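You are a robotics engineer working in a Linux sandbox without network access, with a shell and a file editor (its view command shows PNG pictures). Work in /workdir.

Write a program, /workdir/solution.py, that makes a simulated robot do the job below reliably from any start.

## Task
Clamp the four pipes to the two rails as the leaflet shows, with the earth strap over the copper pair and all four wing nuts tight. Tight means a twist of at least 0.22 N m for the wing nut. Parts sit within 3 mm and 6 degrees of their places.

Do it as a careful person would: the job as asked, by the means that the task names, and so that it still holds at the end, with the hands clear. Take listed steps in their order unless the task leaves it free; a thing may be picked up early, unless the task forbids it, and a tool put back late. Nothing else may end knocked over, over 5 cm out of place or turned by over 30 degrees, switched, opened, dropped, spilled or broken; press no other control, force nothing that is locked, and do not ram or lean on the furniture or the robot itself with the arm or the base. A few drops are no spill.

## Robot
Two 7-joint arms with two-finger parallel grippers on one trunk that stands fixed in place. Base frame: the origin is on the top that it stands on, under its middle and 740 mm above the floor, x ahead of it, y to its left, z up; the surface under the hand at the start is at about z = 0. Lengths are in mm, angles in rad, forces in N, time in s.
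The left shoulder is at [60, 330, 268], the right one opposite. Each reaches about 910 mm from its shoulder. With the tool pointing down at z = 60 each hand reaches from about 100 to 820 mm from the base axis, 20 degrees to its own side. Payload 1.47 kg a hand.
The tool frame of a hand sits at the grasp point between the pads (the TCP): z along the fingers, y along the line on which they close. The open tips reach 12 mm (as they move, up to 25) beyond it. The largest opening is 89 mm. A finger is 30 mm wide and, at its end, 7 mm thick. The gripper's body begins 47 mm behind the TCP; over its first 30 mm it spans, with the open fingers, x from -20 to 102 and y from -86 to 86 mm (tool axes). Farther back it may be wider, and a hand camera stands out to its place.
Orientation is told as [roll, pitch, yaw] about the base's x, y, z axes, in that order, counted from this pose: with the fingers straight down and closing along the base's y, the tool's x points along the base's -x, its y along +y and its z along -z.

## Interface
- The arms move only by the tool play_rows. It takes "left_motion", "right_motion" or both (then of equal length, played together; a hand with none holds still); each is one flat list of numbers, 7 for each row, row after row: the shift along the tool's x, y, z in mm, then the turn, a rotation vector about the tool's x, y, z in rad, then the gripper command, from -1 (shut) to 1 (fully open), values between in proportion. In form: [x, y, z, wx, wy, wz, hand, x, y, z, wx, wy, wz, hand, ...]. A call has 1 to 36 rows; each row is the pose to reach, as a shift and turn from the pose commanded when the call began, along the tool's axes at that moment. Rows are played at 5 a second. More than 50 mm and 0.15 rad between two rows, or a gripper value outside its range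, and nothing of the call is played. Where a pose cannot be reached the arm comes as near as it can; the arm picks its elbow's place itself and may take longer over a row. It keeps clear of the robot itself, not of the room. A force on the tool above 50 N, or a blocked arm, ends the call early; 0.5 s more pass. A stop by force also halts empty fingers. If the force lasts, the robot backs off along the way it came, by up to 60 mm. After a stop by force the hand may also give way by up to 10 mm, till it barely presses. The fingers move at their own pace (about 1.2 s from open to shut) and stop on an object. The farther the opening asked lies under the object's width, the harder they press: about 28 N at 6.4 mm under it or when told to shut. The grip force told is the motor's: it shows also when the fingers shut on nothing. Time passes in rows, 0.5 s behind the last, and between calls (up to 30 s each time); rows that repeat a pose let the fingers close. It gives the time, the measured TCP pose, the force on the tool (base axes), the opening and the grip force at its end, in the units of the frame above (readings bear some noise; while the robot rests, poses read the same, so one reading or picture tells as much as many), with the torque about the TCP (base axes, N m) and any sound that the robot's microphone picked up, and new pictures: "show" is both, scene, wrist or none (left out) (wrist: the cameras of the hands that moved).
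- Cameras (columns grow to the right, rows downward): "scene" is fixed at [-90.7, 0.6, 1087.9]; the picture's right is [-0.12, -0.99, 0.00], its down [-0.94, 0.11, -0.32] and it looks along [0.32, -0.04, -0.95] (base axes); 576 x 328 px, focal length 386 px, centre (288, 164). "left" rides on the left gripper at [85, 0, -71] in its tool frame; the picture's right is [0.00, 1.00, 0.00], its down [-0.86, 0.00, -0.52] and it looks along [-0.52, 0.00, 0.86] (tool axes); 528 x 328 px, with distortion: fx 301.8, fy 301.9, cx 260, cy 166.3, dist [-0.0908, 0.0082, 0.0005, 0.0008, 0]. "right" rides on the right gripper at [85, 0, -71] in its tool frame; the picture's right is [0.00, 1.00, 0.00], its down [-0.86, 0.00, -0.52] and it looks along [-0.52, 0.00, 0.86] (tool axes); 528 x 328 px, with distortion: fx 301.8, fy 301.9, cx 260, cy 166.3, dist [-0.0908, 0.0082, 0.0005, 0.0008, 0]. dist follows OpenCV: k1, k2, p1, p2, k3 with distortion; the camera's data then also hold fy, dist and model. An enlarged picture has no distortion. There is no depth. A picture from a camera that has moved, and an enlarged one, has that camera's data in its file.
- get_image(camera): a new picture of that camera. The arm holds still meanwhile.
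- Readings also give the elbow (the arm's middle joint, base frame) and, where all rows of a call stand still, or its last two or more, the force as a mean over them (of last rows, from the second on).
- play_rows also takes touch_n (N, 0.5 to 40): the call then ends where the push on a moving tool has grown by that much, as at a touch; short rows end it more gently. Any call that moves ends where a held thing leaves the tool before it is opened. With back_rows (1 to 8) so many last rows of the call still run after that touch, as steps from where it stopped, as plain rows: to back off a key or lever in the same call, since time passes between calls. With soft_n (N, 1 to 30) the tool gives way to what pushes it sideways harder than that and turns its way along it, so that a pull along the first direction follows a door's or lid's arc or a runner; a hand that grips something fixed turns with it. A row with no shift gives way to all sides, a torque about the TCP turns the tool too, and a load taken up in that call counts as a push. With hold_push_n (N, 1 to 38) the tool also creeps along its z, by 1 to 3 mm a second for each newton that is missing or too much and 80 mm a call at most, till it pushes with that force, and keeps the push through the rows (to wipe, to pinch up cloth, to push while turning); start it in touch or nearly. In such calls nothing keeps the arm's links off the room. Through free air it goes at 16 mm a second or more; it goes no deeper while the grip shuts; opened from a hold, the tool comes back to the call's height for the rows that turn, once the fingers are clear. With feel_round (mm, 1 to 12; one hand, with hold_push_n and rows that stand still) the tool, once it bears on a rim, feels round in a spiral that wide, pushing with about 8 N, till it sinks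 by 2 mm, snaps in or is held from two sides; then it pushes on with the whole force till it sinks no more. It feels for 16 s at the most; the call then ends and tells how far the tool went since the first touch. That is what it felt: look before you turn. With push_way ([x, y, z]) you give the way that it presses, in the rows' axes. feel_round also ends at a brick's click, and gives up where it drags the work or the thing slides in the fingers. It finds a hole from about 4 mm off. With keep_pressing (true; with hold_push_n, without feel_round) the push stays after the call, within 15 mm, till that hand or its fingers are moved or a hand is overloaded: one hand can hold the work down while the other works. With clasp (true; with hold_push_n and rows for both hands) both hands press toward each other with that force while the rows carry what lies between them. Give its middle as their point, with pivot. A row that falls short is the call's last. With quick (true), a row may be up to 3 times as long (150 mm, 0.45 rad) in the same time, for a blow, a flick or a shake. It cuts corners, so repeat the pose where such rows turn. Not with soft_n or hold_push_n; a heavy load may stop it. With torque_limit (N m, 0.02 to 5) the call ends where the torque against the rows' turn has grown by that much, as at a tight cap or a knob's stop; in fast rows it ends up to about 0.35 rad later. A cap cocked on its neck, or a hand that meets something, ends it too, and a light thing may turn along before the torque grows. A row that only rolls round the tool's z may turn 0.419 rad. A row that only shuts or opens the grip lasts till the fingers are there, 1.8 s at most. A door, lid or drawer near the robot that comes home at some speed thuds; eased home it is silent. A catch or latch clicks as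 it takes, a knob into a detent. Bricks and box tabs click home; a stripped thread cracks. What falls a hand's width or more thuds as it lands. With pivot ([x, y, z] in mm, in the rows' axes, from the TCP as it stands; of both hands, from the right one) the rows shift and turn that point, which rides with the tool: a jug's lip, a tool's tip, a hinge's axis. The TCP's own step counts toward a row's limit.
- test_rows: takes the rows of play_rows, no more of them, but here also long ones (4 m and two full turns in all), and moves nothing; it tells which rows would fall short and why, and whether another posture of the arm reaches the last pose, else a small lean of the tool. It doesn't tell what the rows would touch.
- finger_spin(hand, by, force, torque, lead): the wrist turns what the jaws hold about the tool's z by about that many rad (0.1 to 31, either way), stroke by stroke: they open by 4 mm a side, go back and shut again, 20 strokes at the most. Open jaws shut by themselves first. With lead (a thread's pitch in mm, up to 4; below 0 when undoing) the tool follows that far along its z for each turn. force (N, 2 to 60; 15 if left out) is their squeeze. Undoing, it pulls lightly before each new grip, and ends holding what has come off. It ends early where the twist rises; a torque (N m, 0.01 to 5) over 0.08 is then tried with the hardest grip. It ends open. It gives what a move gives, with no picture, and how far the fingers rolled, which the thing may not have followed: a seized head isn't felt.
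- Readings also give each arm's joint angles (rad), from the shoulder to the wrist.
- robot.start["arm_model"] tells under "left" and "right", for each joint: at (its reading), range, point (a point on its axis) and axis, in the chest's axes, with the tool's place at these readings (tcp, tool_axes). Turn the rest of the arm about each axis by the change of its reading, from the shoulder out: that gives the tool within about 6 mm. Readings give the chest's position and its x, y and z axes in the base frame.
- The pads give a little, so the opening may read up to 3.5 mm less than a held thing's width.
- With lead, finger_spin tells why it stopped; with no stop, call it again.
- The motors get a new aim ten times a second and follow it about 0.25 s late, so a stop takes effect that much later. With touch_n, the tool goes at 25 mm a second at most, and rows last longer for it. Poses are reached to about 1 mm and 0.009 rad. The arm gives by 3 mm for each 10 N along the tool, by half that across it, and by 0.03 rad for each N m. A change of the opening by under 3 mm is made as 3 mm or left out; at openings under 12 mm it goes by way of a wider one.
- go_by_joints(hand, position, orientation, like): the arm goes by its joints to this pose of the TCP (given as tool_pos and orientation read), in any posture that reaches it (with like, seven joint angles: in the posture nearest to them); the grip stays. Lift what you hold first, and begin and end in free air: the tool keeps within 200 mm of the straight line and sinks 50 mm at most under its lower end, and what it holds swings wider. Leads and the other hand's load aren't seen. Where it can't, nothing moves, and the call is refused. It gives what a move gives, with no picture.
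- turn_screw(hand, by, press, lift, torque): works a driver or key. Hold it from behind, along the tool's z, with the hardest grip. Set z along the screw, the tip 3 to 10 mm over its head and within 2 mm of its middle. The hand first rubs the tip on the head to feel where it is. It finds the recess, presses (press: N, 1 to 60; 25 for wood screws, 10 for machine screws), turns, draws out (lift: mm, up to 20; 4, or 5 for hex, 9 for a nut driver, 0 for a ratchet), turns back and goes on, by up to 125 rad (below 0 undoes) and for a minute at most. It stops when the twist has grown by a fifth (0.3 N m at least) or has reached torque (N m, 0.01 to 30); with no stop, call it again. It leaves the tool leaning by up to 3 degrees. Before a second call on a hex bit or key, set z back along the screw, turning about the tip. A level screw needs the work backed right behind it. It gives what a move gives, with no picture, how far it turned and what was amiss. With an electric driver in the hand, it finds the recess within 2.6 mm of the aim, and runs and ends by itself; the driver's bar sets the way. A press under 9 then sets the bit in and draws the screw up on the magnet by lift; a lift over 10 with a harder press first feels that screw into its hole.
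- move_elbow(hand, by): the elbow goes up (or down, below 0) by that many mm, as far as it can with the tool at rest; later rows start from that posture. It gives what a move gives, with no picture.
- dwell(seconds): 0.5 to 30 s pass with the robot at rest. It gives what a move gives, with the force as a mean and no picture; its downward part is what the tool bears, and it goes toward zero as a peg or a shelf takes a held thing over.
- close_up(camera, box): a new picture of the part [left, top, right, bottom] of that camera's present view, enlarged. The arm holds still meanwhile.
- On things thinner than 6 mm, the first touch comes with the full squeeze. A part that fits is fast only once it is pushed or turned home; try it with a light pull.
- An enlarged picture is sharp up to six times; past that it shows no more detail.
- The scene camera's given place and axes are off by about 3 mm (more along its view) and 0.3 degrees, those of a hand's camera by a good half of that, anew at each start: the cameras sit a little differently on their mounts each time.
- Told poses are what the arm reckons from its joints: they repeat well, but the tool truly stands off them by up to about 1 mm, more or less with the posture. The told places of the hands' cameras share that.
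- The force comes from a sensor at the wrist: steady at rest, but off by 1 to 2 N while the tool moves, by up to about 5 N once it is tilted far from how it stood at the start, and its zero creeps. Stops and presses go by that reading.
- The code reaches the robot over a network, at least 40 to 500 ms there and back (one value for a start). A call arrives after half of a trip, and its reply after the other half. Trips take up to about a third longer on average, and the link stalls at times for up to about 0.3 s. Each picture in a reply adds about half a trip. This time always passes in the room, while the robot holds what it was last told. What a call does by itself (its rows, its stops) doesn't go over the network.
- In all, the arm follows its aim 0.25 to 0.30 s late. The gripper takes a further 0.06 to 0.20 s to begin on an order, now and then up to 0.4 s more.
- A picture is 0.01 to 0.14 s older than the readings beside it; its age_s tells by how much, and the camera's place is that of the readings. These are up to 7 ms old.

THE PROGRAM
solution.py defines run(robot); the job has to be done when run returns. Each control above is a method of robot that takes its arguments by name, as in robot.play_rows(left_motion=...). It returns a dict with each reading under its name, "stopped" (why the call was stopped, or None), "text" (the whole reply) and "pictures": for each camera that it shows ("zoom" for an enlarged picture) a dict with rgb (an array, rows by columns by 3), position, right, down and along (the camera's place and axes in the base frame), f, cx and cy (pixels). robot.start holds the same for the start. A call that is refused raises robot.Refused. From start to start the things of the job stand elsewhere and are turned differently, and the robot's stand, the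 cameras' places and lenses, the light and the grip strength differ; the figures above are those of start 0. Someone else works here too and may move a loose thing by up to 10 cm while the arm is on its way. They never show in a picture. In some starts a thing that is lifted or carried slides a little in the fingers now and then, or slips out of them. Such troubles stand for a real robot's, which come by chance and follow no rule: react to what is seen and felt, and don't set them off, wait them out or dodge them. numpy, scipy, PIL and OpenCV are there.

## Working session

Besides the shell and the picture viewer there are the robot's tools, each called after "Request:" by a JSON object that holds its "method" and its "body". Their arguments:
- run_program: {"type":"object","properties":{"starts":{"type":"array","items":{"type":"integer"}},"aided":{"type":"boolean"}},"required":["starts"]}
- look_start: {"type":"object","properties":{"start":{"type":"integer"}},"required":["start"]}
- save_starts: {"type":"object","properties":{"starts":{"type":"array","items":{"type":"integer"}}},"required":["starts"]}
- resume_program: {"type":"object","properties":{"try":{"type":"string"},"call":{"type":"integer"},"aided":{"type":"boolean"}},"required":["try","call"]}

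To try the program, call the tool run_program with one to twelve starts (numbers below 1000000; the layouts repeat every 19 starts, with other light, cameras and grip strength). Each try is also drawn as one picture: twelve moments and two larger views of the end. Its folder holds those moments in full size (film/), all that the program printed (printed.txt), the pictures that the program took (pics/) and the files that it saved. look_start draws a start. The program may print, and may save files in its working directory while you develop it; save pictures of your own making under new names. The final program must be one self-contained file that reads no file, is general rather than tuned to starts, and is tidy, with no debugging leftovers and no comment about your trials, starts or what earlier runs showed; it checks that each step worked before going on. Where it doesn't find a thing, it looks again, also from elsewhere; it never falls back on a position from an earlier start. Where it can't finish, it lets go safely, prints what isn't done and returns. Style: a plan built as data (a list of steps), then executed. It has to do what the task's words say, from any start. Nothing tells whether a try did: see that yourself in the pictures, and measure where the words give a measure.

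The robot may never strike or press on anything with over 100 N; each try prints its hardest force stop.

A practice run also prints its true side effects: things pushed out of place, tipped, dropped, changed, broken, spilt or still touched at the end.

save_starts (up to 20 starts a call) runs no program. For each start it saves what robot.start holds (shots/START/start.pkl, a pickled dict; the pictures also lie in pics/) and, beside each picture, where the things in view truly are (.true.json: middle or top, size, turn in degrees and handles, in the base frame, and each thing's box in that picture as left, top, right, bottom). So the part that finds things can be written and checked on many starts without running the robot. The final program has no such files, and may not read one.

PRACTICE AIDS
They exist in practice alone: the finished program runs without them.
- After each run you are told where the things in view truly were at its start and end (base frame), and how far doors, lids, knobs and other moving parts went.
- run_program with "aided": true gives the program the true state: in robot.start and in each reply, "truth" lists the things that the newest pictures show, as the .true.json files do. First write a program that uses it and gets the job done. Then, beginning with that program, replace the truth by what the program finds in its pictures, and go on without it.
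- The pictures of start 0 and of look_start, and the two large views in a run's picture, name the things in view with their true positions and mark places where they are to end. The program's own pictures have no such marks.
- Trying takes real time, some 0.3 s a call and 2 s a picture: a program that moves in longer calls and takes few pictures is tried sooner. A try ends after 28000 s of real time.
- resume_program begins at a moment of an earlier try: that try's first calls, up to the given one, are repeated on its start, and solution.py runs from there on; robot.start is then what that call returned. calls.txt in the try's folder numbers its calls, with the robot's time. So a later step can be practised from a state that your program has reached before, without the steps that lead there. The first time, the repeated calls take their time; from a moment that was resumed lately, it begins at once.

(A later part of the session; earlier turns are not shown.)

```bash
cd /workdir; wc -l src/*.py; cat src/i_job.py
```

```text
    97 src/a_core.py
    78 src/b_kin.py
   203 src/c_arm.py
   225 src/d_shapes.py
   169 src/e_vision.py
   339 src/f_find.py
   284 src/g_room.py
   302 src/h_grasp.py
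   713 src/i_job.py
   102 src/j_plan.py
  2512 total
# ---------------------------------------------------------------------------------------------
# Looking, fetching and putting down
# ---------------------------------------------------------------------------------------------

RELAY_COST, RELEASE, SECTORS, SPIN_OPENING = 4, 7, (210, 180, 150), 50
SLIDES = list(product((-4, 0, 4), (0, 4, 8), (-16, -8, 0, 8, 16)))
LONG_SLIDES = [(x, 0, 0) for x in range(-24, 25, 4) if abs(x) > 4]


class Workplace:
    """Both arms and what they know of the room."""

    def __init__(self, robot, kinds):
        self.arms = [Arm(robot, side) for side in ('left', 'right')]
        self.arms[1].other, self.arms[0].other = self.arms
        self.room = Room([arm.chain.shoulder for arm in self.arms])
        self.kinds, self.plates, self.mishaps, self.losses, self.phantoms = kinds, {}, [], [], []
        self.refused, self.detours = [], Counter()

    def wanted(self, kind):
        return self.kinds.count(kind) - sum(part.kind is kind for part in self.room.mounted)

    def user_of(self, step):
        """The arm that is best placed for the step's seat."""
        def drawbacks(arm):
            unable = step.kind is not None and not self.seat_poses(arm, step, plain_hold(step.kind))
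            return unable, abs(arm.radius(moved(self.plates[arm], step.seat[:3, 3])) - 450)
        return min(self.plates, key=drawbacks)

    def send(self, arm, goal, final=None):
        (posture,), (able,) = arm.chain.postures(goal, None if final is None else arm.chain.postures(final)[0])
        return able and travel(arm, self.room.space(), goal, posture)

    def park(self, arm):
        if distance(arm.aim, arm.parking) > 20:
            self.send(arm, arm.parking)

    def move(self, arm, goal, final=None):
        """Take an arm through free air to a pose from which it can go on to the final one; tells whether it did."""
        self.park(arm.other)
        return self.send(arm, goal, final)

    def view(self, arm, target, reach, bearing=None, pitch=25):
        """Bring the camera to where it sees the target, as near to that bearing and pitch as it can get."""
        space, choices = self.room.space(), np.array(list(product(range(0, 360, 20), (30, 15, 0, -15))))
        tools = np.array([viewpoint(target, turned, reach, tipped, above=8) for turned, tipped in choices])
        joints, able = space.reach(arm, tools, round(arm.opening), 16, 30)
        able &= space.in_sight((tools @ CAMERA)[:, :3, 3], target)
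        costs = np.abs(choices[:, 1] - pitch) / 15 + strain(arm, joints, arm.opening) + (
            0.5 * np.abs(joints - arm.joints).sum(1) if bearing is None
            else np.abs((choices[:, 0] - bearing + 180) % 360 - 180) / 15)
        return any(self.move(arm, tools[i]) for i in [i for i in np.argsort(costs) if able[i]][:6])

    def sweep(self, arm, depth):
        """Pictures of the arm's half of the table, taken along a line at this depth; they show its camera's cast."""
        shoulder, pictures = arm.chain.shoulder[1], []
        for y in shoulder + np.sign(shoulder) * np.arange(-230, 571, 200):
            outward = 90 * np.sign(y - shoulder)
            if any(self.move(arm, viewpoint((depth, y, 0), b, 450, 21, 10)) for b in (outward, -outward)):
                pictures += [arm.photo(box) for box in ((0, 0, 330, 215), (198, 0, 528, 215))]
        if pictures:
            arm.cast = colour_cast(pictures)
        for picture in pictures:
            picture.cast = arm.cast
        return pictures

    def survey(self):
        """Find the plate, the rack and the leaflet, measure the cameras on the plate, and find the loose parts."""
        room, pictures = self.room, {}
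        for arm in self.arms:
            if arm.aim[2, 3] < 350:
                arm.go(raised(arm.aim, 350 - arm.aim[2, 3]))
        for depth in (320, 400, 260):
            pictures.update({picture: arm for arm in self.arms[::-1] for picture in self.sweep(arm, depth)})
            table = TopView(pictures)
            found = [(shape, *find_fixture(pictures, shape, table.match(pattern, yaws)), least)
                     for shape, pattern, yaws, least in FIXTURES]
            if all(borne > least for *_, borne, least in found):
                break
        else:
            raise Trouble("the plate, the rack and the leaflet didn't all show")
        rack, leaflet, plate = (place for _, place, *_ in found)
        room.fixtures += [(RACK, rack), (LEAFLET, leaflet), (PLATE, plate)]
        room.clutter = TopView(pictures, room.things()).clutter(TALLEST)
        for arm in self.arms[::-1]:
            self.calibrate(arm)
        if not self.plates:
            raise Trouble("no camera gets a good view of the plate")
        for picture, arm in pictures.items():
            picture.camera = picture.told @ arm.mount
        room.fixtures[-3] = RACK, find_fixture(pictures, RACK, rack)[0]
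        for picture in pictures:
            self.take_in(picture, set(self.kinds), DOUBTFUL)
            picture.forget()
        room.loose = [part for part in room.loose if part.quality > SURE or self.is_lacking(part.kind)]
        room.clutter = TopView(pictures, room.things()).clutter(TALLEST)

    def calibrate(self, arm):
        """Measure the plate, and how the arm's camera sits, from four sides; in doubt, from four others."""
        middle, best = moved(self.room.plate, (0, 0, 30)), 0.6
        outward = np.degrees(np.arctan2(*(middle - arm.chain.shoulder)[1::-1]))
        for turned in (outward, outward + 40) if arm.radius(middle) < 760 else ():
            pictures = [arm.photo((40, 0, 488, 278))
                        for bearing, pitch, reach in ((-120, 10, 330), (-40, 25, 300), (40, 0, 330), (130, 15, 300))
                        if self.view(arm, middle, reach, turned + bearing, pitch)]
            if len(pictures) < 3:
                continue
            mount, plate, borne = calibrate(pictures, PLATE, self.room.plate)
            if borne > best:
                plate = max((plate, plate @ turn('z', 180)),
                            key=lambda place: support([match_edges(picture, STUDS, place, 1) for picture in pictures]))
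                best, arm.mount, self.plates[arm], self.room.fixtures[-1] = borne, mount, plate, (PLATE, plate)
            if best > 0.8:
                return

    def take_in(self, picture, kinds, least, every_rest=False):
        """Bring the list of loose parts up to date with what a picture shows with at least this quality."""
        room = self.room
        settled = picture.shown(room.fixtures + [(part.kind.shape, part.place) for part in room.mounted])
        for seen in sorted(spot_parts(picture, kinds, settled, every_rest), key=lambda part: -part.quality):
            rivals = [part for part in room.loose if part.clashes(seen)]
            if self.is_likely(seen) and seen.quality > max([least] + [part.quality for part in rivals]):
                room.loose = [part for part in room.loose if part not in rivals] + [seen]

    def known(self, kind):
        return [part for part in self.room.loose if part.kind is kind and part.quality > SURE]

    def is_lacking(self, kind):
        return len(self.known(kind)) < self.wanted(kind)

    def is_likely(self, seen):
        """Whether a sighting is within reach, and neither of the robot, nor of the leaflet, nor of a mistaken thing."""
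        if min(arm.radius(seen.middle) for arm in self.arms) > 850:
            return False
        on_robot = any(np.linalg.norm((seen.middle - moved(foot, (-back, 0, 0)))[:2]) < 62
                       for shape, foot in self.room.fixtures[:3] for back in (0, 70 * (shape is COLUMN)))
        x, y, _ = moved(inverse(self.room.fixtures[-2][1]), seen.middle)
        mistaken = seen.quality < 0.85 and any(
            part.kind is seen.kind and np.linalg.norm(part.middle - seen.middle) < 12 for part in self.phantoms)
        return not (on_robot or mistaken or (x > 0 and abs(y) < 215))

    def scan(self, kind, spot, bearing):
        """Look at a spot of the table; tells whether a part of this kind has turned up there."""
        room = self.room
        spot = np.array([*spot[:2], min(40, room.space().ground(spot))])
        arms = sorted(self.arms, key=lambda arm: abs(arm.radius(spot) - 350))
        arm = next((arm for arm in arms if self.view(arm, spot, 330, bearing)), None)
        if arm is None:
            return False
        picture = arm.photo((40, 0, 488, 278))
        room.loose = [part for part in room.loose if not vanished(picture, part)]
        earlier = self.known(kind)
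        self.take_in(picture, {other for other in self.kinds if self.wanted(other)}, SURE)
        if len(self.known(kind)) <= len(earlier):
            self.take_in(picture, {kind}, DOUBTFUL, every_rest=True)
        for part in self.known(kind):
            if part not in earlier and room.space(without=part).sunk(kind.shape, part.place) > 0.05:
                room.loose.remove(part)
                if not self.rummage(kind, part.middle):
                    room.loose.append(replace(part, quality=SURE))
        return len(self.known(kind)) > len(earlier)

    def rummage(self, kind, spot):
        """Look at a spot from four sides; tells whether a part of this kind has turned up on or between other things."""
        room, spot, pictures = self.room, np.array([*spot[:2], 40]), []
        room.loose = [part for part in room.loose if part.quality > SURE or np.linalg.norm(part.middle - spot) > 100]
        for arm in sorted(self.arms, key=lambda arm: abs(arm.radius(spot) - 400)):
            if len(pictures) < 3 and not arm.load:
                arm.set_grip(FULL_OPENING)
                pictures += [arm.photo_of(spot[None], HEAP_REACH + kind.shape.radius)
                             for bearing, pitch in ((0, 0), (90, 15), (180, 0), (270, 15))
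                             if self.view(arm, spot, 300, heading(room.plate) + bearing, pitch)]
        seen = sight_perched(pictures, kind, spot, room) if len(pictures) > 1 else None
        if seen is None or seen.quality <= SURE:
            return False
        room.loose.append(seen)
        return True

    def looks(self, kind, near):
        """Where to look for a part: around where it may be, where one was lost before, and all over the table."""
        yield from product([self.scan], [near], (None, 0, 120, 240))
        if self.is_lacking(kind) and self.detours['vain search'] < 3:
            lost_at = [spot for other, spot in self.losses[::-1] if other is kind and spot is not near][:2]
            yield from product([self.scan], lost_at, (60, 180, 300))
            heaps = list(moved(self.room.plate, lattice(span(55), span(115), (0, 0), 115)))
            heaps += [near] * int(min(np.linalg.norm((spot - near)[:2]) for spot in heaps) > 80)
            spots = lattice((90, 550), span(840), (0, 0), 240)
            yield from sorted([*product([self.rummage], heaps), *product([self.scan], spots, [None])],
                              key=lambda look: min(np.linalg.norm((look[1] - spot)[:2]) for spot in (near, *lost_at)))
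            self.detours['vain search'] += 1

    def search(self, kind, near):
        """Look until a part of this kind turns up; if none does, the doubtful sightings are kept for a closer look."""
        earlier = list(self.room.loose)
        if any(look(kind, *where) for look, *where in self.looks(kind, near)):
            self.room.loose = [part for part in self.room.loose if part.quality > SURE or part in earlier]
        else:
            self.phantoms.clear()

    def inspect(self, arm, part):
        """Measure a loose part from close by."""
        kind, shape = part.kind, part.kind.shape
        picture = arm.photo_of(moved(part.place, shape.corners), 18)
        others = picture.shown(self.room.things(without=part))

        def refit(place, slack):
            place, borne = fit([picture], shape, place, slack, 4, others=others)
            return Sighting(kind, place, borne * min(1, likeness(picture, shape, place, others) * (1 + part.perched)))
        seen = refit(part.place, (4, 4, 0.3, 0.5, 0.5, 4))
        if not part.perched and (seen.quality < 0.8 or kind is NUT):
            spot = moved(part.place, shape.middle if kind.anchor is None else kind.anchor)
            floor = max(0, moved(part.place, shape.corners)[:, 2].min())
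            rival = sight(picture, kind, (*spot[:2], floor * (floor > 2)), 14, range(len(kind.rests)), others)
            seen = max(seen, refit(rival.place, (2, 2, 0.5, 3, 3, 2)), key=lambda option: option.quality)
        if seen.quality < SURE - 0.1 * (part.quality > SURE):
            self.room.loose.remove(part)
            self.phantoms.append(part)
            raise Missing(f"the {kind.name} isn't where it was seen", kind, part.middle)
        part.place, part.quality = seen.place, max(seen.quality, SURE + 0.01)

    def is_refused(self, arm, tool):
        return any(by is arm and distance(tool, other) < 12 and angle_between(tool, other) < 7
                   for by, other in self.refused)

    def seat_poses(self, arm, step, load, headroom=0.5):
        """Tool poses at which the arm can mount what it holds, with their costs, the best first."""
        if arm not in self.plates:
            return []
        space, seat, grip = self.room.space(), self.plates[arm] @ step.seat, load.grip
        tools = np.array([seat @ turn('z', yaw) @ inverse(load.place) for yaw in step.yaws])
        joints, able = space.reach(arm, tools, grip.width + RELEASE, 0, headroom)
        able &= (lean(tools) < step.lean) & space.reach(arm, raised(tools, 75), grip.width, 6, 3, joints)[1]
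        costs = strain(arm, joints, grip.opening) + lean(tools) / 15
        if step.kind is NUT:
            for angle in range(30, step.sweep + 1, 30):
                turned = joints + np.eye(7)[6] * arm.chain.clockwise * np.radians(angle)
                able &= np.abs(turned[:, 6]) < arm.chain.limits[6, 1] - 0.05
                able &= space.fits_hand(tools @ turn('z', angle), SPIN_OPENING, 2, 0.5)
                costs = np.maximum(costs, strain(arm, turned, SPIN_OPENING))
            outward = self.plates[arm][:3, 0] * np.sign(step.seat[0, 3])
            costs += 2 * step.fetch * (1 + tools[:, :3, 0] @ outward)
        return sorted(((costs[i], tools[i]) for i in np.flatnonzero(able) if not self.is_refused(arm, tools[i])),
                      key=lambda option: option[0])

    def best_grasp(self, step, part):
        """The cheapest way on with this part: straight to the step's seat, by way of a free spot, or a push."""
        space = self.room.space(without=part)
        setback = 4 * sum(np.linalg.norm(spot - part.middle) < 25 for spot in self.mishaps)
        best = None
< truncated lines 262-418 >
...ace, borne
        held, borne = refit(np.eye(4))
        if borne < 0.75:
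            pads = shift(z=tip_length(load.grip.width) - 5)
            slides = SLIDES if load.kind is NUT else SLIDES + LONG_SLIDES
            rival, better = max((refit(shift(x, 0, z) @ pads @ turn('y', tilt) @ inverse(pads))
                                 for x, z, tilt in slides), key=lambda result: result[1])
            if better > borne + 0.1:
                held, borne = rival, better
        if borne > 0.45:
            load.place = held
        return borne

    @staticmethod
    def let_go(arm, spare):
        """Open the fingers and draw the hand off; gives the part as it was left."""
        load, arm.load = arm.load, None
        part = Sighting(load.kind, arm.tool @ load.place, 0.9)
        arm.set_grip(min(FULL_OPENING, arm.opening + spare))
        if abs(arm.aim[2, 1]) > 0.4:
            arm.go(arm.aim @ shift(z=-30), 10)
        arm.go(raised(arm.aim, 50), 25)
        return part

    def set_down(self, arm, user):
        """Put the load on a free spot of the table, for the user arm to take it from there."""
        load = arm.load
        ways = [tool for _, tool in ways_down(load, arm.aim @ load.place) if load.known]
        ways.append(set_down_pose(load, downward((0, 0, 0), 0) @ pose(axes=load.place[:3, :3]))[0])
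        for tool in (tool for way in ways for tool in set_down_poses(arm, self.room.space(), way, user)[:4]):
            if not (self.move(arm, raised(tool, 45), tool) and arm.can(arm.line(tool))):
                continue
            arm.go(raised(tool, 35))
            arm.go(raised(tool, -8), 3, touch_n=3)
            if arm.tool[2, 3] < tool[2, 3] - 2.5:
                arm.go(raised(tool, -1))
            if arm.tool[2, 3] < tool[2, 3] + (8 if load.known else 30):
                part = self.let_go(arm, 16)
                part.place = settled(part.kind, part.place)
                self.room.loose.append(part)
                return
            arm.go(raised(tool, 60))
        raise Trouble(f'there is no room to put the {arm.load.kind.name} down')

    def withdraw(self, arm):
        """Put down what the hand still holds, and take it clear of the work."""
        with suppress(Trouble):
            if arm.load:
                self.lift_clear(arm)
                self.set_down(arm, arm)
        with suppress(Trouble):
            if arm.load:
                arm.go(raised(arm.aim, -arm.aim[2, 3]), 5, touch_n=3)
                self.let_go(arm, 16)
            self.park(arm)


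# ---------------------------------------------------------------------------------------------
# Mounting
# ---------------------------------------------------------------------------------------------

THREAD_PITCH, THREAD_START = 1.25, 5
TIGHT, TIGHT_IF_PRISED = 0.42, 0.3  # N m; the second counts once the wings prise the fingers apart


def rolled(tool, angle, step, sinking=0.0):
    """Poses that turn the tool clockwise in steps of so many degrees, and go down by so much for each turn."""
    angles = np.linspace(0, angle, int(np.ceil(abs(angle) / step)) + 1)[1:]
    return [tool @ shift(z=sinking * a / 360) @ turn('z', a) for a in angles]


def hemmed_in(place, part):
    """Whether a loose part lies so near the plate that the pipes, once they are on, leave no room for the fingers."""
    corners = moved(inverse(place.room.plate) @ part.place, part.kind.shape.corners)
    gap = np.linalg.norm(np.maximum(0, np.abs(corners[:, :2]) - 100), axis=1).min()
    by_column = min(arm.radius(part.middle) for arm in place.arms) < 150
    needed = 25 if part.kind is not NUT or part.place[2, 2] > 0.5 else 130 if by_column else 55
    return part.kind not in PIPES and part.quality > SURE and gap < needed


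def make_room(place, step):
    """Move the parts that the pipes would hem in to free spots."""
    for _ in range(12):
        options = [(place.best_grasp(step, part), part) for part in place.room.loose if hemmed_in(place, part)]
        options = [(grasp.cost, part) for grasp, part in options if grasp]
        if not options:
            return
        arm = place.take(step, min(options, key=lambda option: option[0])[1]).arm
        if arm.load:
            place.set_down(arm, place.user_of(step))


def come_over(place, arm, step, tool, height, back=0):
    """Bring the hand over and behind a pose from which it can do the step; tells whether it got there."""
    over = raised(tool, height)
    joints, able = place.room.space().reach(arm, over @ shift(-back), round(arm.opening), 0, 0)
    if able[0] and self_gaps(arm.chain, joints, arm.opening)[0] > 20:
        over = over @ shift(-back)
    if arm.could(tool) and place.move(arm, over, tool):
        if arm.can(arm.line(tool) + rolled(tool, step.sweep, 20)):
            return True
    place.refused.append((arm, tool))
    return False


def hover(place, arm, step, height, back=0):
    """Bring the load over and behind its seat; gives the seat, turned as the load is."""
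    for _, tool in place.seat_poses(arm, step, arm.load, headroom=-2.5)[:8]:
        if come_over(place, arm, step, tool, height, back):
            return tool @ arm.load.place
    place.refused += [(arm, place.plates[arm] @ step.seat @ turn('z', yaw) @ inverse(arm.load.place)) for yaw in step.yaws]
    raise Trouble(f"the {arm.side} hand doesn't get to the seat")


def sight_studs(place, arm, step, seat):
    """The seat, moved to where the camera sees the studs from both sides of the load."""
    tips, tool = moved(place.plates[arm], step.studs), seat @ inverse(arm.load.place)
    above = raised(tool, step.entry + 25)
    shifts = []
    for tip, side in zip(tips[[0, -1]], (1, -1)):
        eye = (above @ CAMERA)[:3, 3]
        ray = tool[:3, :3] @ (-0.17, 0.22 * side, 1)
        view = shift(*(tip - ray * (tip[2] - eye[2]) / ray[2] - eye)) @ above
        if place.room.space().fits_hand(view, arm.load.grip.width, 6, 6, arm.load) and arm.can(arm.line(view)):
            arm.go(view)
            found, shown = find_stud_end(arm.photo_of(tip[None], 12), tip)
            if shown > 0.45:
                shifts.append(found - tip)
    return shift(*np.mean(shifts, 0)) @ seat if shifts else seat


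def over_seat(arm, seat):
    return arm.carried[2, 3] - seat[2, 3]


def lower(arm, seat, height, to=-3, step=4):
    """Come over the seat at this height, and go on down until the load touches something."""
    tool = seat @ inverse(arm.carried) @ arm.tool
    arm.play(arm.line(raised(tool, height + 14)) + [raised(tool, height + h) for h in (7, 2, 0, 0)])
    arm.go(raised(tool, to), step, touch_n=4)


def check_hold(place, arm, seat):
    """Make sure that the load still lies in the fingers as it did."""
    place.measure_load(arm)
    error = between(seat, arm.carried)
    if np.linalg.norm(error[:2]) > 2.5 or np.degrees(np.linalg.norm(error[3:])) > 3:
        raise Trouble(f'the {arm.load.kind.name} has shifted in the fingers')


def slip_on(place, arm, step):
    """Slip a saddle, a top or the strap over its studs."""
    seat = sight_studs(place, arm, step, hover(place, arm, step, step.entry + 40))
    place.measure_load(arm)
    lower(arm, seat, step.entry + 4)
    if over_seat(arm, seat) > 1.5:
        arm.go(raised(arm.aim, -over_seat(arm, seat) - 3), 3, touch_n=6)
    for push in (6, 12):
        if over_seat(arm, seat) > 1.5:
            check_hold(place, arm, seat)
        if over_seat(arm, seat) > 1.5:
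            arm.press([arm.aim] * 3, push, feel_round=4)
    if over_seat(arm, seat) > 2.5:
        raise Trouble(f'the {step.kind.name} stays {over_seat(arm, seat):.0f} mm over its seat')
    confirm(place, arm, step, seat)


def lay_in(place, arm, step):
    """Lay a pipe in the grooves of its saddles."""
    seat = hover(place, arm, step, 75)
    lower(arm, seat, 38, to=-4)
    for push in (6, 9):
        if over_seat(arm, seat) > 1.5:
            arm.go(raised(arm.aim, -over_seat(arm, seat) - 3), 4, touch_n=push)
    if over_seat(arm, seat) > 15:
        raise Trouble(f'the {step.kind.name} stays {over_seat(arm, seat):.0f} mm over its seat')
    confirm(place, arm, step, seat)


def confirm(place, arm, step, seat):
    """Let go, and see whether the part sits."""
    shape, part = step.kind.shape, place.let_go(arm, RELEASE)
    place.room.loose.append(part)
    look = look_pose(arm.aim, shape, seat)
    if arm.can(arm.line(look)):
        arm.go(look)
    picture = arm.photo_of(moved(seat, shape.corners), 8)
    others = picture.shown(place.room.things(without=part))
    starts, slack = [seat, part.place], (2, 2, 1, 0.5, 0.5, 2)
    if step.kind in PIPES:
        starts, slack = [seat @ shift(x) for x in (0, -5, 5, -10, 10)], (3, 0.3, 0.05, 0.01, 0.01, 0.3)
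    part.place, borne = max((fit([picture], shape, start, slack, 3, seat[:3, :3], others) for start in starts),
                            key=lambda result: result[1])
    error = between(seat, part.place)
    if borne < 0.45 or np.linalg.norm(error[:3]) > 2.7 or np.degrees(np.linalg.norm(error[4:])) > 4.5:
        raise Trouble(f"the {step.kind.name} doesn't sit right")
    place.room.loose.remove(part)
    place.room.mounted.append(part)


def start_nut(place, arm, step):
    """Set a wing nut on its stud, and turn it until the thread holds it against a pull."""
    seat = sight_studs(place, arm, step, hover(place, arm, step, step.entry + 30, back=60))
    place.measure_load(arm)
    lower(arm, seat, step.entry + 4, to=step.entry - THREAD_START - 3, step=1.5)
    if over_seat(arm, seat) > step.entry - THREAD_START + 1.5:
        check_hold(place, arm, seat)
        arm.press([arm.aim] * 3, 5, feel_round=3)
    axis = shift(*arm.carried[:2, 3])
    arm.press([axis @ turn('z', -angle) @ inverse(axis) @ arm.aim for angle in range(8, step.sweep + 1, 8)], 4)
    height = over_seat(arm, seat)
    if height > step.entry - 2 or not (arm.go(raised(arm.aim, 6), 0.7, touch_n=6) or over_seat(arm, seat) < height + 3):
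        raise Trouble("the wing nut doesn't catch the thread")
    place.room.mounted.append(place.let_go(arm, 20))


def find_nut(place, arm, nut, seat):
    """Measure how far a nut on its stud is turned and how high it stands."""
    picture = arm.photo_of(moved(seat, NUT.shape.corners), 14)
    others = picture.shown(place.room.things(without=nut))
    starts = search(picture, NUT.shape, [seat @ shift(0, y, z) @ turn('z', yaw) for y, z, yaw in product(
        (-1.5, 0, 1.5), np.arange(-3, 9.1, 1.5), range(0, 180, 6))], 0, 3)
    found, borne = max((fit([picture], NUT.shape, start, (0.05, 1, 2, 0.1, 0.1, 5), 2.5, seat[:3, :3], others)
                        for start in starts), key=lambda result: result[1])
    if borne < 0.5:
        raise Trouble("the wing nut doesn't show on its stud")
    nut.place = found


def grip_wings(arm, path, widest=6.5):
    """Follow the path with open fingers, and shut them on the wings."""
    if arm.play(path + path[-1:] * 2, [SPIN_OPENING] * (len(path) + 1) + [0]) or not 2 < arm.opening < widest:
        raise Trouble("the fingers don't get hold of the wings")


def turn_down(arm, first, sector, height, idle):
    """Turn a nut that stands so far over its seat until it is tight, by strokes within a sector from the pose first.

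    Where that is less than half a turn, the fingers turn the wings the rest of the way as they shut.
    """
    def room():
        return sector + 20 - (heading(first) - heading(arm.aim) + 20) % 360

    for _ in range(24):
        angle = max(1, room())
        path = rolled(arm.aim, angle, 20 if height > 2.5 else 8, THREAD_PITCH * (arm.aim[2, 3] > first[2, 3] + 0.6))
        if arm.play(path + path[-1:] * 2, torque_limit=0.15):
            twists = [0]
            for _ in range(int(room() / 2.5) + 2):
                arm.play(rolled(arm.aim, 2.5, 2.5) * 2)
                twists.append(arm.torque[2] - idle)
                if np.mean(twists[-2:]) > (TIGHT if arm.opening < 5.5 else TIGHT_IF_PRISED):
                    return
        height -= THREAD_PITCH * (angle + max(0, 180 - sector)) / 360
        centred = shift(*np.clip(arm.force[:2] / 13, -1, 1)) @ arm.aim
        grip_wings(arm, [centred, *rolled(centred, -min(180, sector), 23)], 6.5 + max(0, 180 - sector) / 2)
    raise Trouble("the wing nut doesn't get tight")


def tighten(place, step):
    """Turn a wing nut down its stud until it is tight."""
    seat = place.room.plate @ step.seat
    nut = min((part for part in place.room.mounted if part.kind is NUT), key=lambda part: distance(part.place, seat))
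    grasp = Load(NUT, inverse(downward((0, 0, step.entry + 2.5 + tip_length(4)), 0)), WING_FLATS)
    place.room.mounted.remove(nut)
    options = [(cost + 2 * (distance(arm.aim, tool) > 150) + (step.sweep - sector) / 5, arm, tool, sector)
               for arm, sector in product(place.arms, SECTORS)
               for cost, tool in place.seat_poses(arm, replace(step, sweep=sector), grasp)]
    place.room.mounted.append(nut)
    for _, arm, first, sector in sorted(options, key=lambda option: option[0]):
        if come_over(place, arm, replace(step, sweep=sector), first, 35):
            break
    else:
        raise Trouble('no hand gets at the wing nut')
    place.refused.append((arm, first))
    seat = first @ grasp.place
    arm.set_grip(SPIN_OPENING + 10)
    find_nut(place, arm, nut, seat)
    height, idle = nut.place[2, 3] - seat[2, 3], arm.torque[2]
    tool = shift(*(nut.place - seat)[:2, 3], max(0, height - 2)) @ first
    try:
        if arm.go(tool, 5, touch_n=4):
            raise Trouble('the fingers met something on the way to the wings')
        grip_wings(arm, [tool, *rolled(tool, min(sector, (heading(seat) - heading(nut.place) + 10) % 180 - 10), 23)])
        turn_down(arm, first, sector, height, idle)
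    finally:
        arm.set_grip(SPIN_OPENING + 10)
        arm.go(raised(arm.aim, 35), 25)
    find_nut(place, arm, nut, pose(seat[:3, 3], arm.aim[:3, :3]) @ LEVEL)
    if nut.place[2, 3] > seat[2, 3] + 3:
        raise Trouble('the wing nut binds before it is down')


def look_over(place, step):
    """See from two sides that every part still sits where it was mounted."""
    arm, room = place.user_of(step), place.room
    middle = moved(room.plate, (0, 0, 45))
    arm.set_grip(FULL_OPENING)
    pictures = [arm.photo_of(middle[None], 125) for bearing in (45, 225)
                if place.view(arm, middle, 320, heading(room.plate) + bearing, 10)]
    if not pictures:
        raise Trouble('no camera gets a view of the work')
    fits = [fit(pictures, part.kind.shape, part.place, (1, 1, 1, 0.5, 0.5, 1), 3, others=room.things(without=part))
            for part in room.mounted]
    shifts = np.array([(found - part.place)[:3, 3] for part, (found, _) in zip(room.mounted, fits)])
    for part, (_, borne), offset in zip(room.mounted, fits, shifts - np.median(shifts, 0)):
        if borne < 0.25 or np.linalg.norm(offset) > 3:
            raise Trouble(f"a {part.kind.name} doesn't show in its place")
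```

```bash
cd /workdir; cat src/j_plan.py; cat src/a_core.py
```

```text
# ---------------------------------------------------------------------------------------------
# The plan
# ---------------------------------------------------------------------------------------------


@dataclass
class Step:
    """A part to mount, with its seat and the tips of its studs in the plate's axes."""
    name: str
    kind: Kind
    work: callable
    seat: np.ndarray
    studs: tuple = ()
    yaws: tuple = (0, 180)
    lean: float = 22
    sweep: int = 0
    fetch: bool = True
    attempts: int = 20
    needed: bool = True

    @property
    def entry(self):
        """How far over its seat the part meets the studs."""
        return self.studs[0][2] - self.seat[2, 3]

    def accepts(self, load):
        """Whether a part that is held this way can be mounted."""
        upright = lean(self.seat @ inverse(load.place)) < self.lean
        return load.kind is self.kind and upright and (load.kind is not NUT or load.grip is WING_FLATS)


def make_plan():
    """The steps in the leaflet's order."""
    saddles, pipes, tops, straps, nuts = [], [], [], [], []
    for saddle, top, (y, tip), offset, pair in ((SMALL_SADDLE, SMALL_TOP, SMALL_STUD, 21, (HOT_PIPE, COLD_PIPE)),
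                                                (LARGE_SADDLE, LARGE_TOP, LARGE_STUD, 26, (WASTE_PIPE, WASTE_PIPE))):
        axis = RAIL_TOP - KEY_DEPTH + saddle.shape.high[2] + 1.5
        face = axis + 0.7 + top.shape.high[2]
        studs = [(x, y, tip) for x in RAILS]
        for pipe, side, where in zip(pair, (1, -1), ('left', 'right')):
            pipes.append(Step(f'{pipe.name} in the {where} grooves', pipe, lay_in, shift(0, y + side * offset, axis)))
        if saddle is SMALL_SADDLE:
            straps.append(Step('earth strap over the copper pair', STRAP, slip_on, shift(0, y, face), studs))
            face += STRAP_THICKNESS
        for x, stud, rail in zip(RAILS, studs, ('near', 'far')):
            across = shift(x, y) @ turn('z', 90)
            saddles.append(Step(f'{saddle.name} on the {rail} rail', saddle, slip_on,
                                raised(across, RAIL_TOP - KEY_DEPTH), [stud]))
            tops.append(Step(f'{top.name} on the {rail} rail', top, slip_on, raised(across, axis + 0.7), [stud]))
            nuts.append(Step(f'wing nut on the {rail} {top.name}', NUT, start_nut, shift(x, y, face), [stud],
                             yaws=range(0, 360, 15), lean=4, sweep=120))
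            nuts.append(replace(nuts[-1], name=f'{nuts[-1].name} tight', work=tighten, sweep=SECTORS[0], fetch=False))
    room = Step('room beside the plate', None, make_room, shift(), fetch=False, needed=False)
    check = Step('a last look at the work', None, look_over, shift(), fetch=False, attempts=2)
    return [*saddles, room, *pipes, *tops, *straps, *nuts, check]


def carry_out(place, step):
    """Do one step; after trouble look again and try anew."""
    place.refused, place.detours, missing, mountings = [], Counter(), None, 0
    for _ in range(step.attempts):
        try:
            if missing:
                lost, missing = missing, None
                place.losses.append((lost.kind, lost.near))
                place.search(lost.kind, lost.near)
            arm = next((arm for arm in place.arms if arm.load), None)
            if arm:
                place.lift_clear(arm)
            elif not step.fetch:
                return step.work(place, step)
            else:
                grasp = place.take(step, place.choose(step))
                arm, mountings = grasp.arm, 3 * grasp.direct
            if mountings and arm.load.known:
                mountings -= 1
                return step.work(place, arm, step)
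            if arm.load:
                if step.kind and not any(place.seat_poses(user, step, plain_hold(step.kind)) for user in place.arms):
                    place.refused.clear()
                place.set_down(arm, place.user_of(step))
                place.detours['relay'] += 1
        except Trouble as trouble:
            print(f'{step.name}: {trouble}')
            missing = trouble if isinstance(trouble, Missing) else None
    if step.needed:
        raise Trouble(f'gave up after {step.attempts} attempts')


def run(robot):
    plan = make_plan()
    place = Workplace(robot, [step.kind for step in plan if step.fetch])
    try:
        place.survey()
        while plan:
            carry_out(place, plan[0])
            print('done:', plan.pop(0).name)
    except Exception as trouble:
        print(f'stopped: {trouble}')
        print('not done:', '; '.join(step.name for step in plan))
    for arm in place.arms:
        place.withdraw(arm)
"""Clamp four pipes to two rails: saddles, pipes, tops, earth strap, wing nuts.

Lengths are in mm and angles in degrees unless a name says otherwise. A pose is a 4 x 4 matrix.
"""
from collections import Counter
from contextlib import suppress
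from dataclasses import dataclass, replace
from functools import lru_cache
from itertools import product

import cv2
import numpy as np
from scipy.optimize import least_squares
from scipy.spatial.transform import Rotation

# ---------------------------------------------------------------------------------------------
# Poses
# ---------------------------------------------------------------------------------------------


def pose(position=(0, 0, 0), axes=np.eye(3)):
    matrix = np.eye(4)
    matrix[:3, :3], matrix[:3, 3] = axes, position
    return matrix


def shift(x=0.0, y=0.0, z=0.0):
    return pose((x, y, z))


@lru_cache(2048)
def turn(axis, angle):
    return pose(axes=Rotation.from_euler(axis, angle, degrees=True).as_matrix())


def nudge(six):
    """The pose of a shift and a rotation vector (rad)."""
    return pose(six[:3], Rotation.from_rotvec(six[3:]).as_matrix())


def inverse(matrix):
    return pose(-matrix[:3, :3].T @ matrix[:3, 3], matrix[:3, :3].T)


def moved(matrix, points):
    return np.asarray(points) @ np.swapaxes(matrix[..., :3, :3], -1, -2) + (
        matrix[:3, 3] if matrix.ndim == 2 else matrix[..., None, :3, 3])


def between(a, b):
    """Shift and rotation vector (rad) that lead from pose a to pose b, in a's axes."""
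    step = inverse(a) @ b
    return np.r_[step[:3, 3], Rotation.from_matrix(step[:3, :3]).as_rotvec()]


def distance(a, b):
    return float(np.linalg.norm(a[:3, 3] - b[:3, 3]))


def angle_between(a, b):
    return float(np.degrees(np.linalg.norm(between(a, b)[3:])))


def heading(matrix):
    return float(np.degrees(np.arctan2(matrix[1, 0], matrix[0, 0])))


def unit(vectors):
    return vectors / (np.linalg.norm(vectors, axis=-1, keepdims=True) + 1e-12)


def downward(position, bearing, pitch=0.0):
    """Tool pose with the fingers down, the camera toward bearing and the camera tipped up by pitch."""
    return shift(*position) @ turn('z', bearing) @ turn('y', -pitch) @ turn('x', 180)


def raised(matrix, height):
    return shift(z=height) @ matrix


def lean(tools):
    """How far the fingers point away from straight down."""
    return np.degrees(np.arccos(np.clip(-np.asarray(tools)[..., 2, 2], -1, 1)))


class Trouble(Exception):
    """A step didn't work."""


class Missing(Trouble):
    """A part isn't where it should be."""

    def __init__(self, message, kind, near):
        super().__init__(message)
        self.kind, self.near = kind, near
```

```bash
cd /workdir; sed -n 255,425p src/i_job.py
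```

```text
                    for cost, _ in ways_down(load, option.tool @ option.held)[:1]]
            if step.accepts(load):
                ways += [(cost / 2, True) for cost, _ in self.seat_poses(option.arm, step, load)[:1]]
            for cost, direct in ways:
                if not best or option.cost + setback + cost < best.cost:
                    best = replace(option, cost=option.cost + setback + cost, direct=direct)
        limit = best.cost - 2 * self.detours['push'] if best else np.inf
        strokes = pushes(space, self.arms, part) if push_cost(part) < limit else []
        strokes = sorted((stroke for stroke in strokes if stroke.cost < limit), key=lambda stroke: stroke.cost)
        for first in range(0, len(strokes), 600):
            options = self.ranked(space, part, strokes[first:first + 600])
            if options and options[0].cost < limit:
                return options[0]
        return best

    def ranked(self, space, part, options):
        """The options that an arm can take, the cheapest first."""
        options = [option for arm in self.arms if arm.radius(part.middle) < 850
                   for option in within_reach(arm, space, part, options) if not self.is_refused(arm, option.tool)]
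        for option in options:
            option.cost += 1.5 * (not self.is_looking(option, part))
        return sorted(options, key=lambda option: option.cost)

    @staticmethod
    def is_looking(grasp, part):
        look = look_pose(grasp.tool, part.kind.shape, part.place)
        return (distance(grasp.arm.aim, look) < 32 and angle_between(grasp.arm.aim, look) < 25
                and turned_over(grasp.arm.joints) == turned_over(grasp.posture))

    def choose(self, step):
        """The part of the step's kind that is easiest to take; if none can be taken, what is known is put in doubt."""
        while True:
            parts = sorted((part for part in self.room.loose if part.kind is step.kind), key=lambda part: -part.quality)
            plans = [(self.best_grasp(step, part), part, rank >= self.wanted(step.kind))
                     for rank, part in enumerate(parts) if rank < self.wanted(step.kind) or part.quality > SURE]
            plans = [(grasp.cost + 30 * (part.quality <= SURE) + 40 * spare * (1 - part.quality) - 50 * part.perched, part)
                     for grasp, part, spare in plans if grasp]
            if plans:
                return min(plans, key=lambda plan: plan[0])[1]
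            self.detours['doubt'] += 1
            self.refused.clear()
            known = self.known(step.kind)
            if self.detours['doubt'] > 6:
                raise Trouble(f'no {step.kind.name} is to be had')
            if self.detours['doubt'] % 2:
                for part in known:
                    self.room.clear_around(part)
            else:
                self.room.loose = [part for part in self.room.loose if part not in known]
                self.search(step.kind, known[0].middle if known else self.room.plate[:3, 3])

    def look_at(self, grasp, part):
        """Take the hand, turned as for the grasp, to where it sees the part; tells whether it got there."""
        looks = np.array([look_pose(grasp.tool, part.kind.shape, part.place) @ shift(*offset) for offset in LOOK_SHIFTS])
        postures = np.tile(grasp.posture, (len(looks), 1))
        able = self.room.space(without=part).reach(grasp.arm, looks, grasp.grip.opening, 6, 8, postures)[1]
        return any(self.move(grasp.arm, look, grasp.tool) for look in looks[able][:3])

    def approach(self, step, part):
        """Bring a hand to where it sees the part and can go on to grasp it."""
        measured = 0
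        for _ in range(40):
            grasp = self.best_grasp(step, part)
            if grasp is None:
                break
            arm = grasp.arm
            self.park(arm.other)
            if abs(arm.grip - grasp.grip.opening) > 1:
                arm.set_grip(grasp.grip.opening)
            if measured and self.is_looking(grasp, part):
                if arm.can(grasp.path):
                    return grasp
            elif arm.could(grasp.tool) and self.look_at(grasp, part):
                if measured < 4:
                    self.inspect(arm, part)
                measured += 1
                continue
            self.refused.append((arm, grasp.tool))
        raise Trouble(f'no hand gets at the {part.kind.name}')

    def take(self, step, part):
        """Pick the part up, or push it to where that can be done; gives the grasp."""
        grasp = self.approach(step, part)
        try:
            if grasp.arm.go(grasp.before):
                raise Trouble(f"the hand doesn't get down to the {part.kind.name}")
            (self.push if grasp.held is None else self.pick)(part, grasp)
        except Trouble as trouble:
            self.refused.append((grasp.arm, grasp.tool))
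            self.mishaps.append(part.middle)
            if part.perched and part in self.room.loose:
                self.room.loose.remove(part)
                raise Missing(str(trouble), part.kind, part.middle) from trouble
            raise
        return grasp

    def push(self, part, grasp):
        arm, tool, way = grasp.arm, grasp.tool, unit(grasp.push)
        stop = arm.go(tool, 5, touch_n=3) or arm.go(shift(*grasp.push) @ tool, 3, touch_n=12)
        self.detours['push'] += 1
        slid = max(0, (arm.tool - tool)[:3, 3] @ way)
        behind = shift(*-min(slid, 4) * way) @ raised(arm.aim, 2)
        upward = [behind, raised(behind, 20), raised(behind, 45)]
        arm.play(upward if arm.can(upward) else [behind, behind @ shift(z=-20), behind @ shift(z=-45)])
        arm.set_grip(SPIN_OPENING)
        self.room.loose.remove(part)
        self.search(part.kind, part.middle + 0.7 * slid * way)
        if stop and slid < 30:
            raise Trouble(f"the {part.kind.name} can't be pushed that way")

    def pick(self, part, grasp):
        arm, grip, tool = grasp.arm, grasp.grip, grasp.tool
        above = tool @ shift(z=-grip.bite - 30)
        on_floor = overlaps(tool[None], part, grip)[0] < 7 and part.kind is NUT
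        arm.go(raised(tool, -4 * on_floor), 5, touch_n=2 if on_floor else 4)
        if arm.tool[2, 3] > tool[2, 3] + 3:
            arm.go(above)
            raise Trouble(f'the fingers met something on the way to the {part.kind.name}')
        if on_floor:
            arm.go(raised(arm.aim, 1.2))
        arm.set_grip(0)
        width = arm.opening
        as_planned = -3.6 < width - grip.width < 2.5
        if width < 2 or not (as_planned or (part.kind is NUT and grip is not WING_FLATS)):
            arm.set_grip(grip.opening)
            arm.go(above)
            raise Trouble(f'the fingers shut on {width:.0f} mm instead of {grip.width:.0f} mm')
        self.room.loose.remove(part)
        arm.load = Load(part.kind, shift(*-between(tool, arm.tool)[:3] * (1, 0, 1)) @ grasp.held, grip, as_planned)
        arm.go(above, 15)
        self.lift_clear(arm)
        self.measure_load(arm)

    def lift_clear(self, arm):
        """Raise the hand until it and its load are free of the things below."""
        tools = np.array([raised(arm.aim, height) for height in range(0, 100, 10)])
        first = np.argmax(self.room.space().fits_hand(tools, round(arm.opening), 6, 10, arm.load))
        if first:
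            arm.go(tools[first], 15)

    @staticmethod
    def measure_load(arm):
        """See how the load lies in the fingers, in which it may have slid or turned."""
        load, shape = arm.load, arm.load.kind.shape
        if load.kind in PIPES or not load.known:
            return 1
        picture = arm.photo_of(moved(arm.tool @ load.place, shape.corners), 8)

        def refit(slide):
            place, borne = fit([picture], shape, picture.tool @ slide @ load.place, (2, 0.3, 1, 0.3, 2, 0.3), 2.5,
                               picture.tool[:3, :3])
            return inverse(picture.tool) @ place, borne
        held, borne = refit(np.eye(4))
        if borne < 0.75:
            pads = shift(z=tip_length(load.grip.width) - 5)
            slides = SLIDES if load.kind is NUT else SLIDES + LONG_SLIDES
            rival, better = max((refit(shift(x, 0, z) @ pads @ turn('y', tilt) @ inverse(pads))
                                 for x, z, tilt in slides), key=lambda result: result[1])
            if better > borne + 0.1:
                held, borne = rival, better
        if borne > 0.45:
            load.place = held
        return borne

    @staticmethod
    def let_go(arm, spare):
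        """Open the fingers and draw the hand off; gives the part as it was left."""
        load, arm.load = arm.load, None
        part = Sighting(load.kind, arm.tool @ load.place, 0.9)
        arm.set_grip(min(FULL_OPENING, arm.opening + spare))
        if abs(arm.aim[2, 1]) > 0.4:
```

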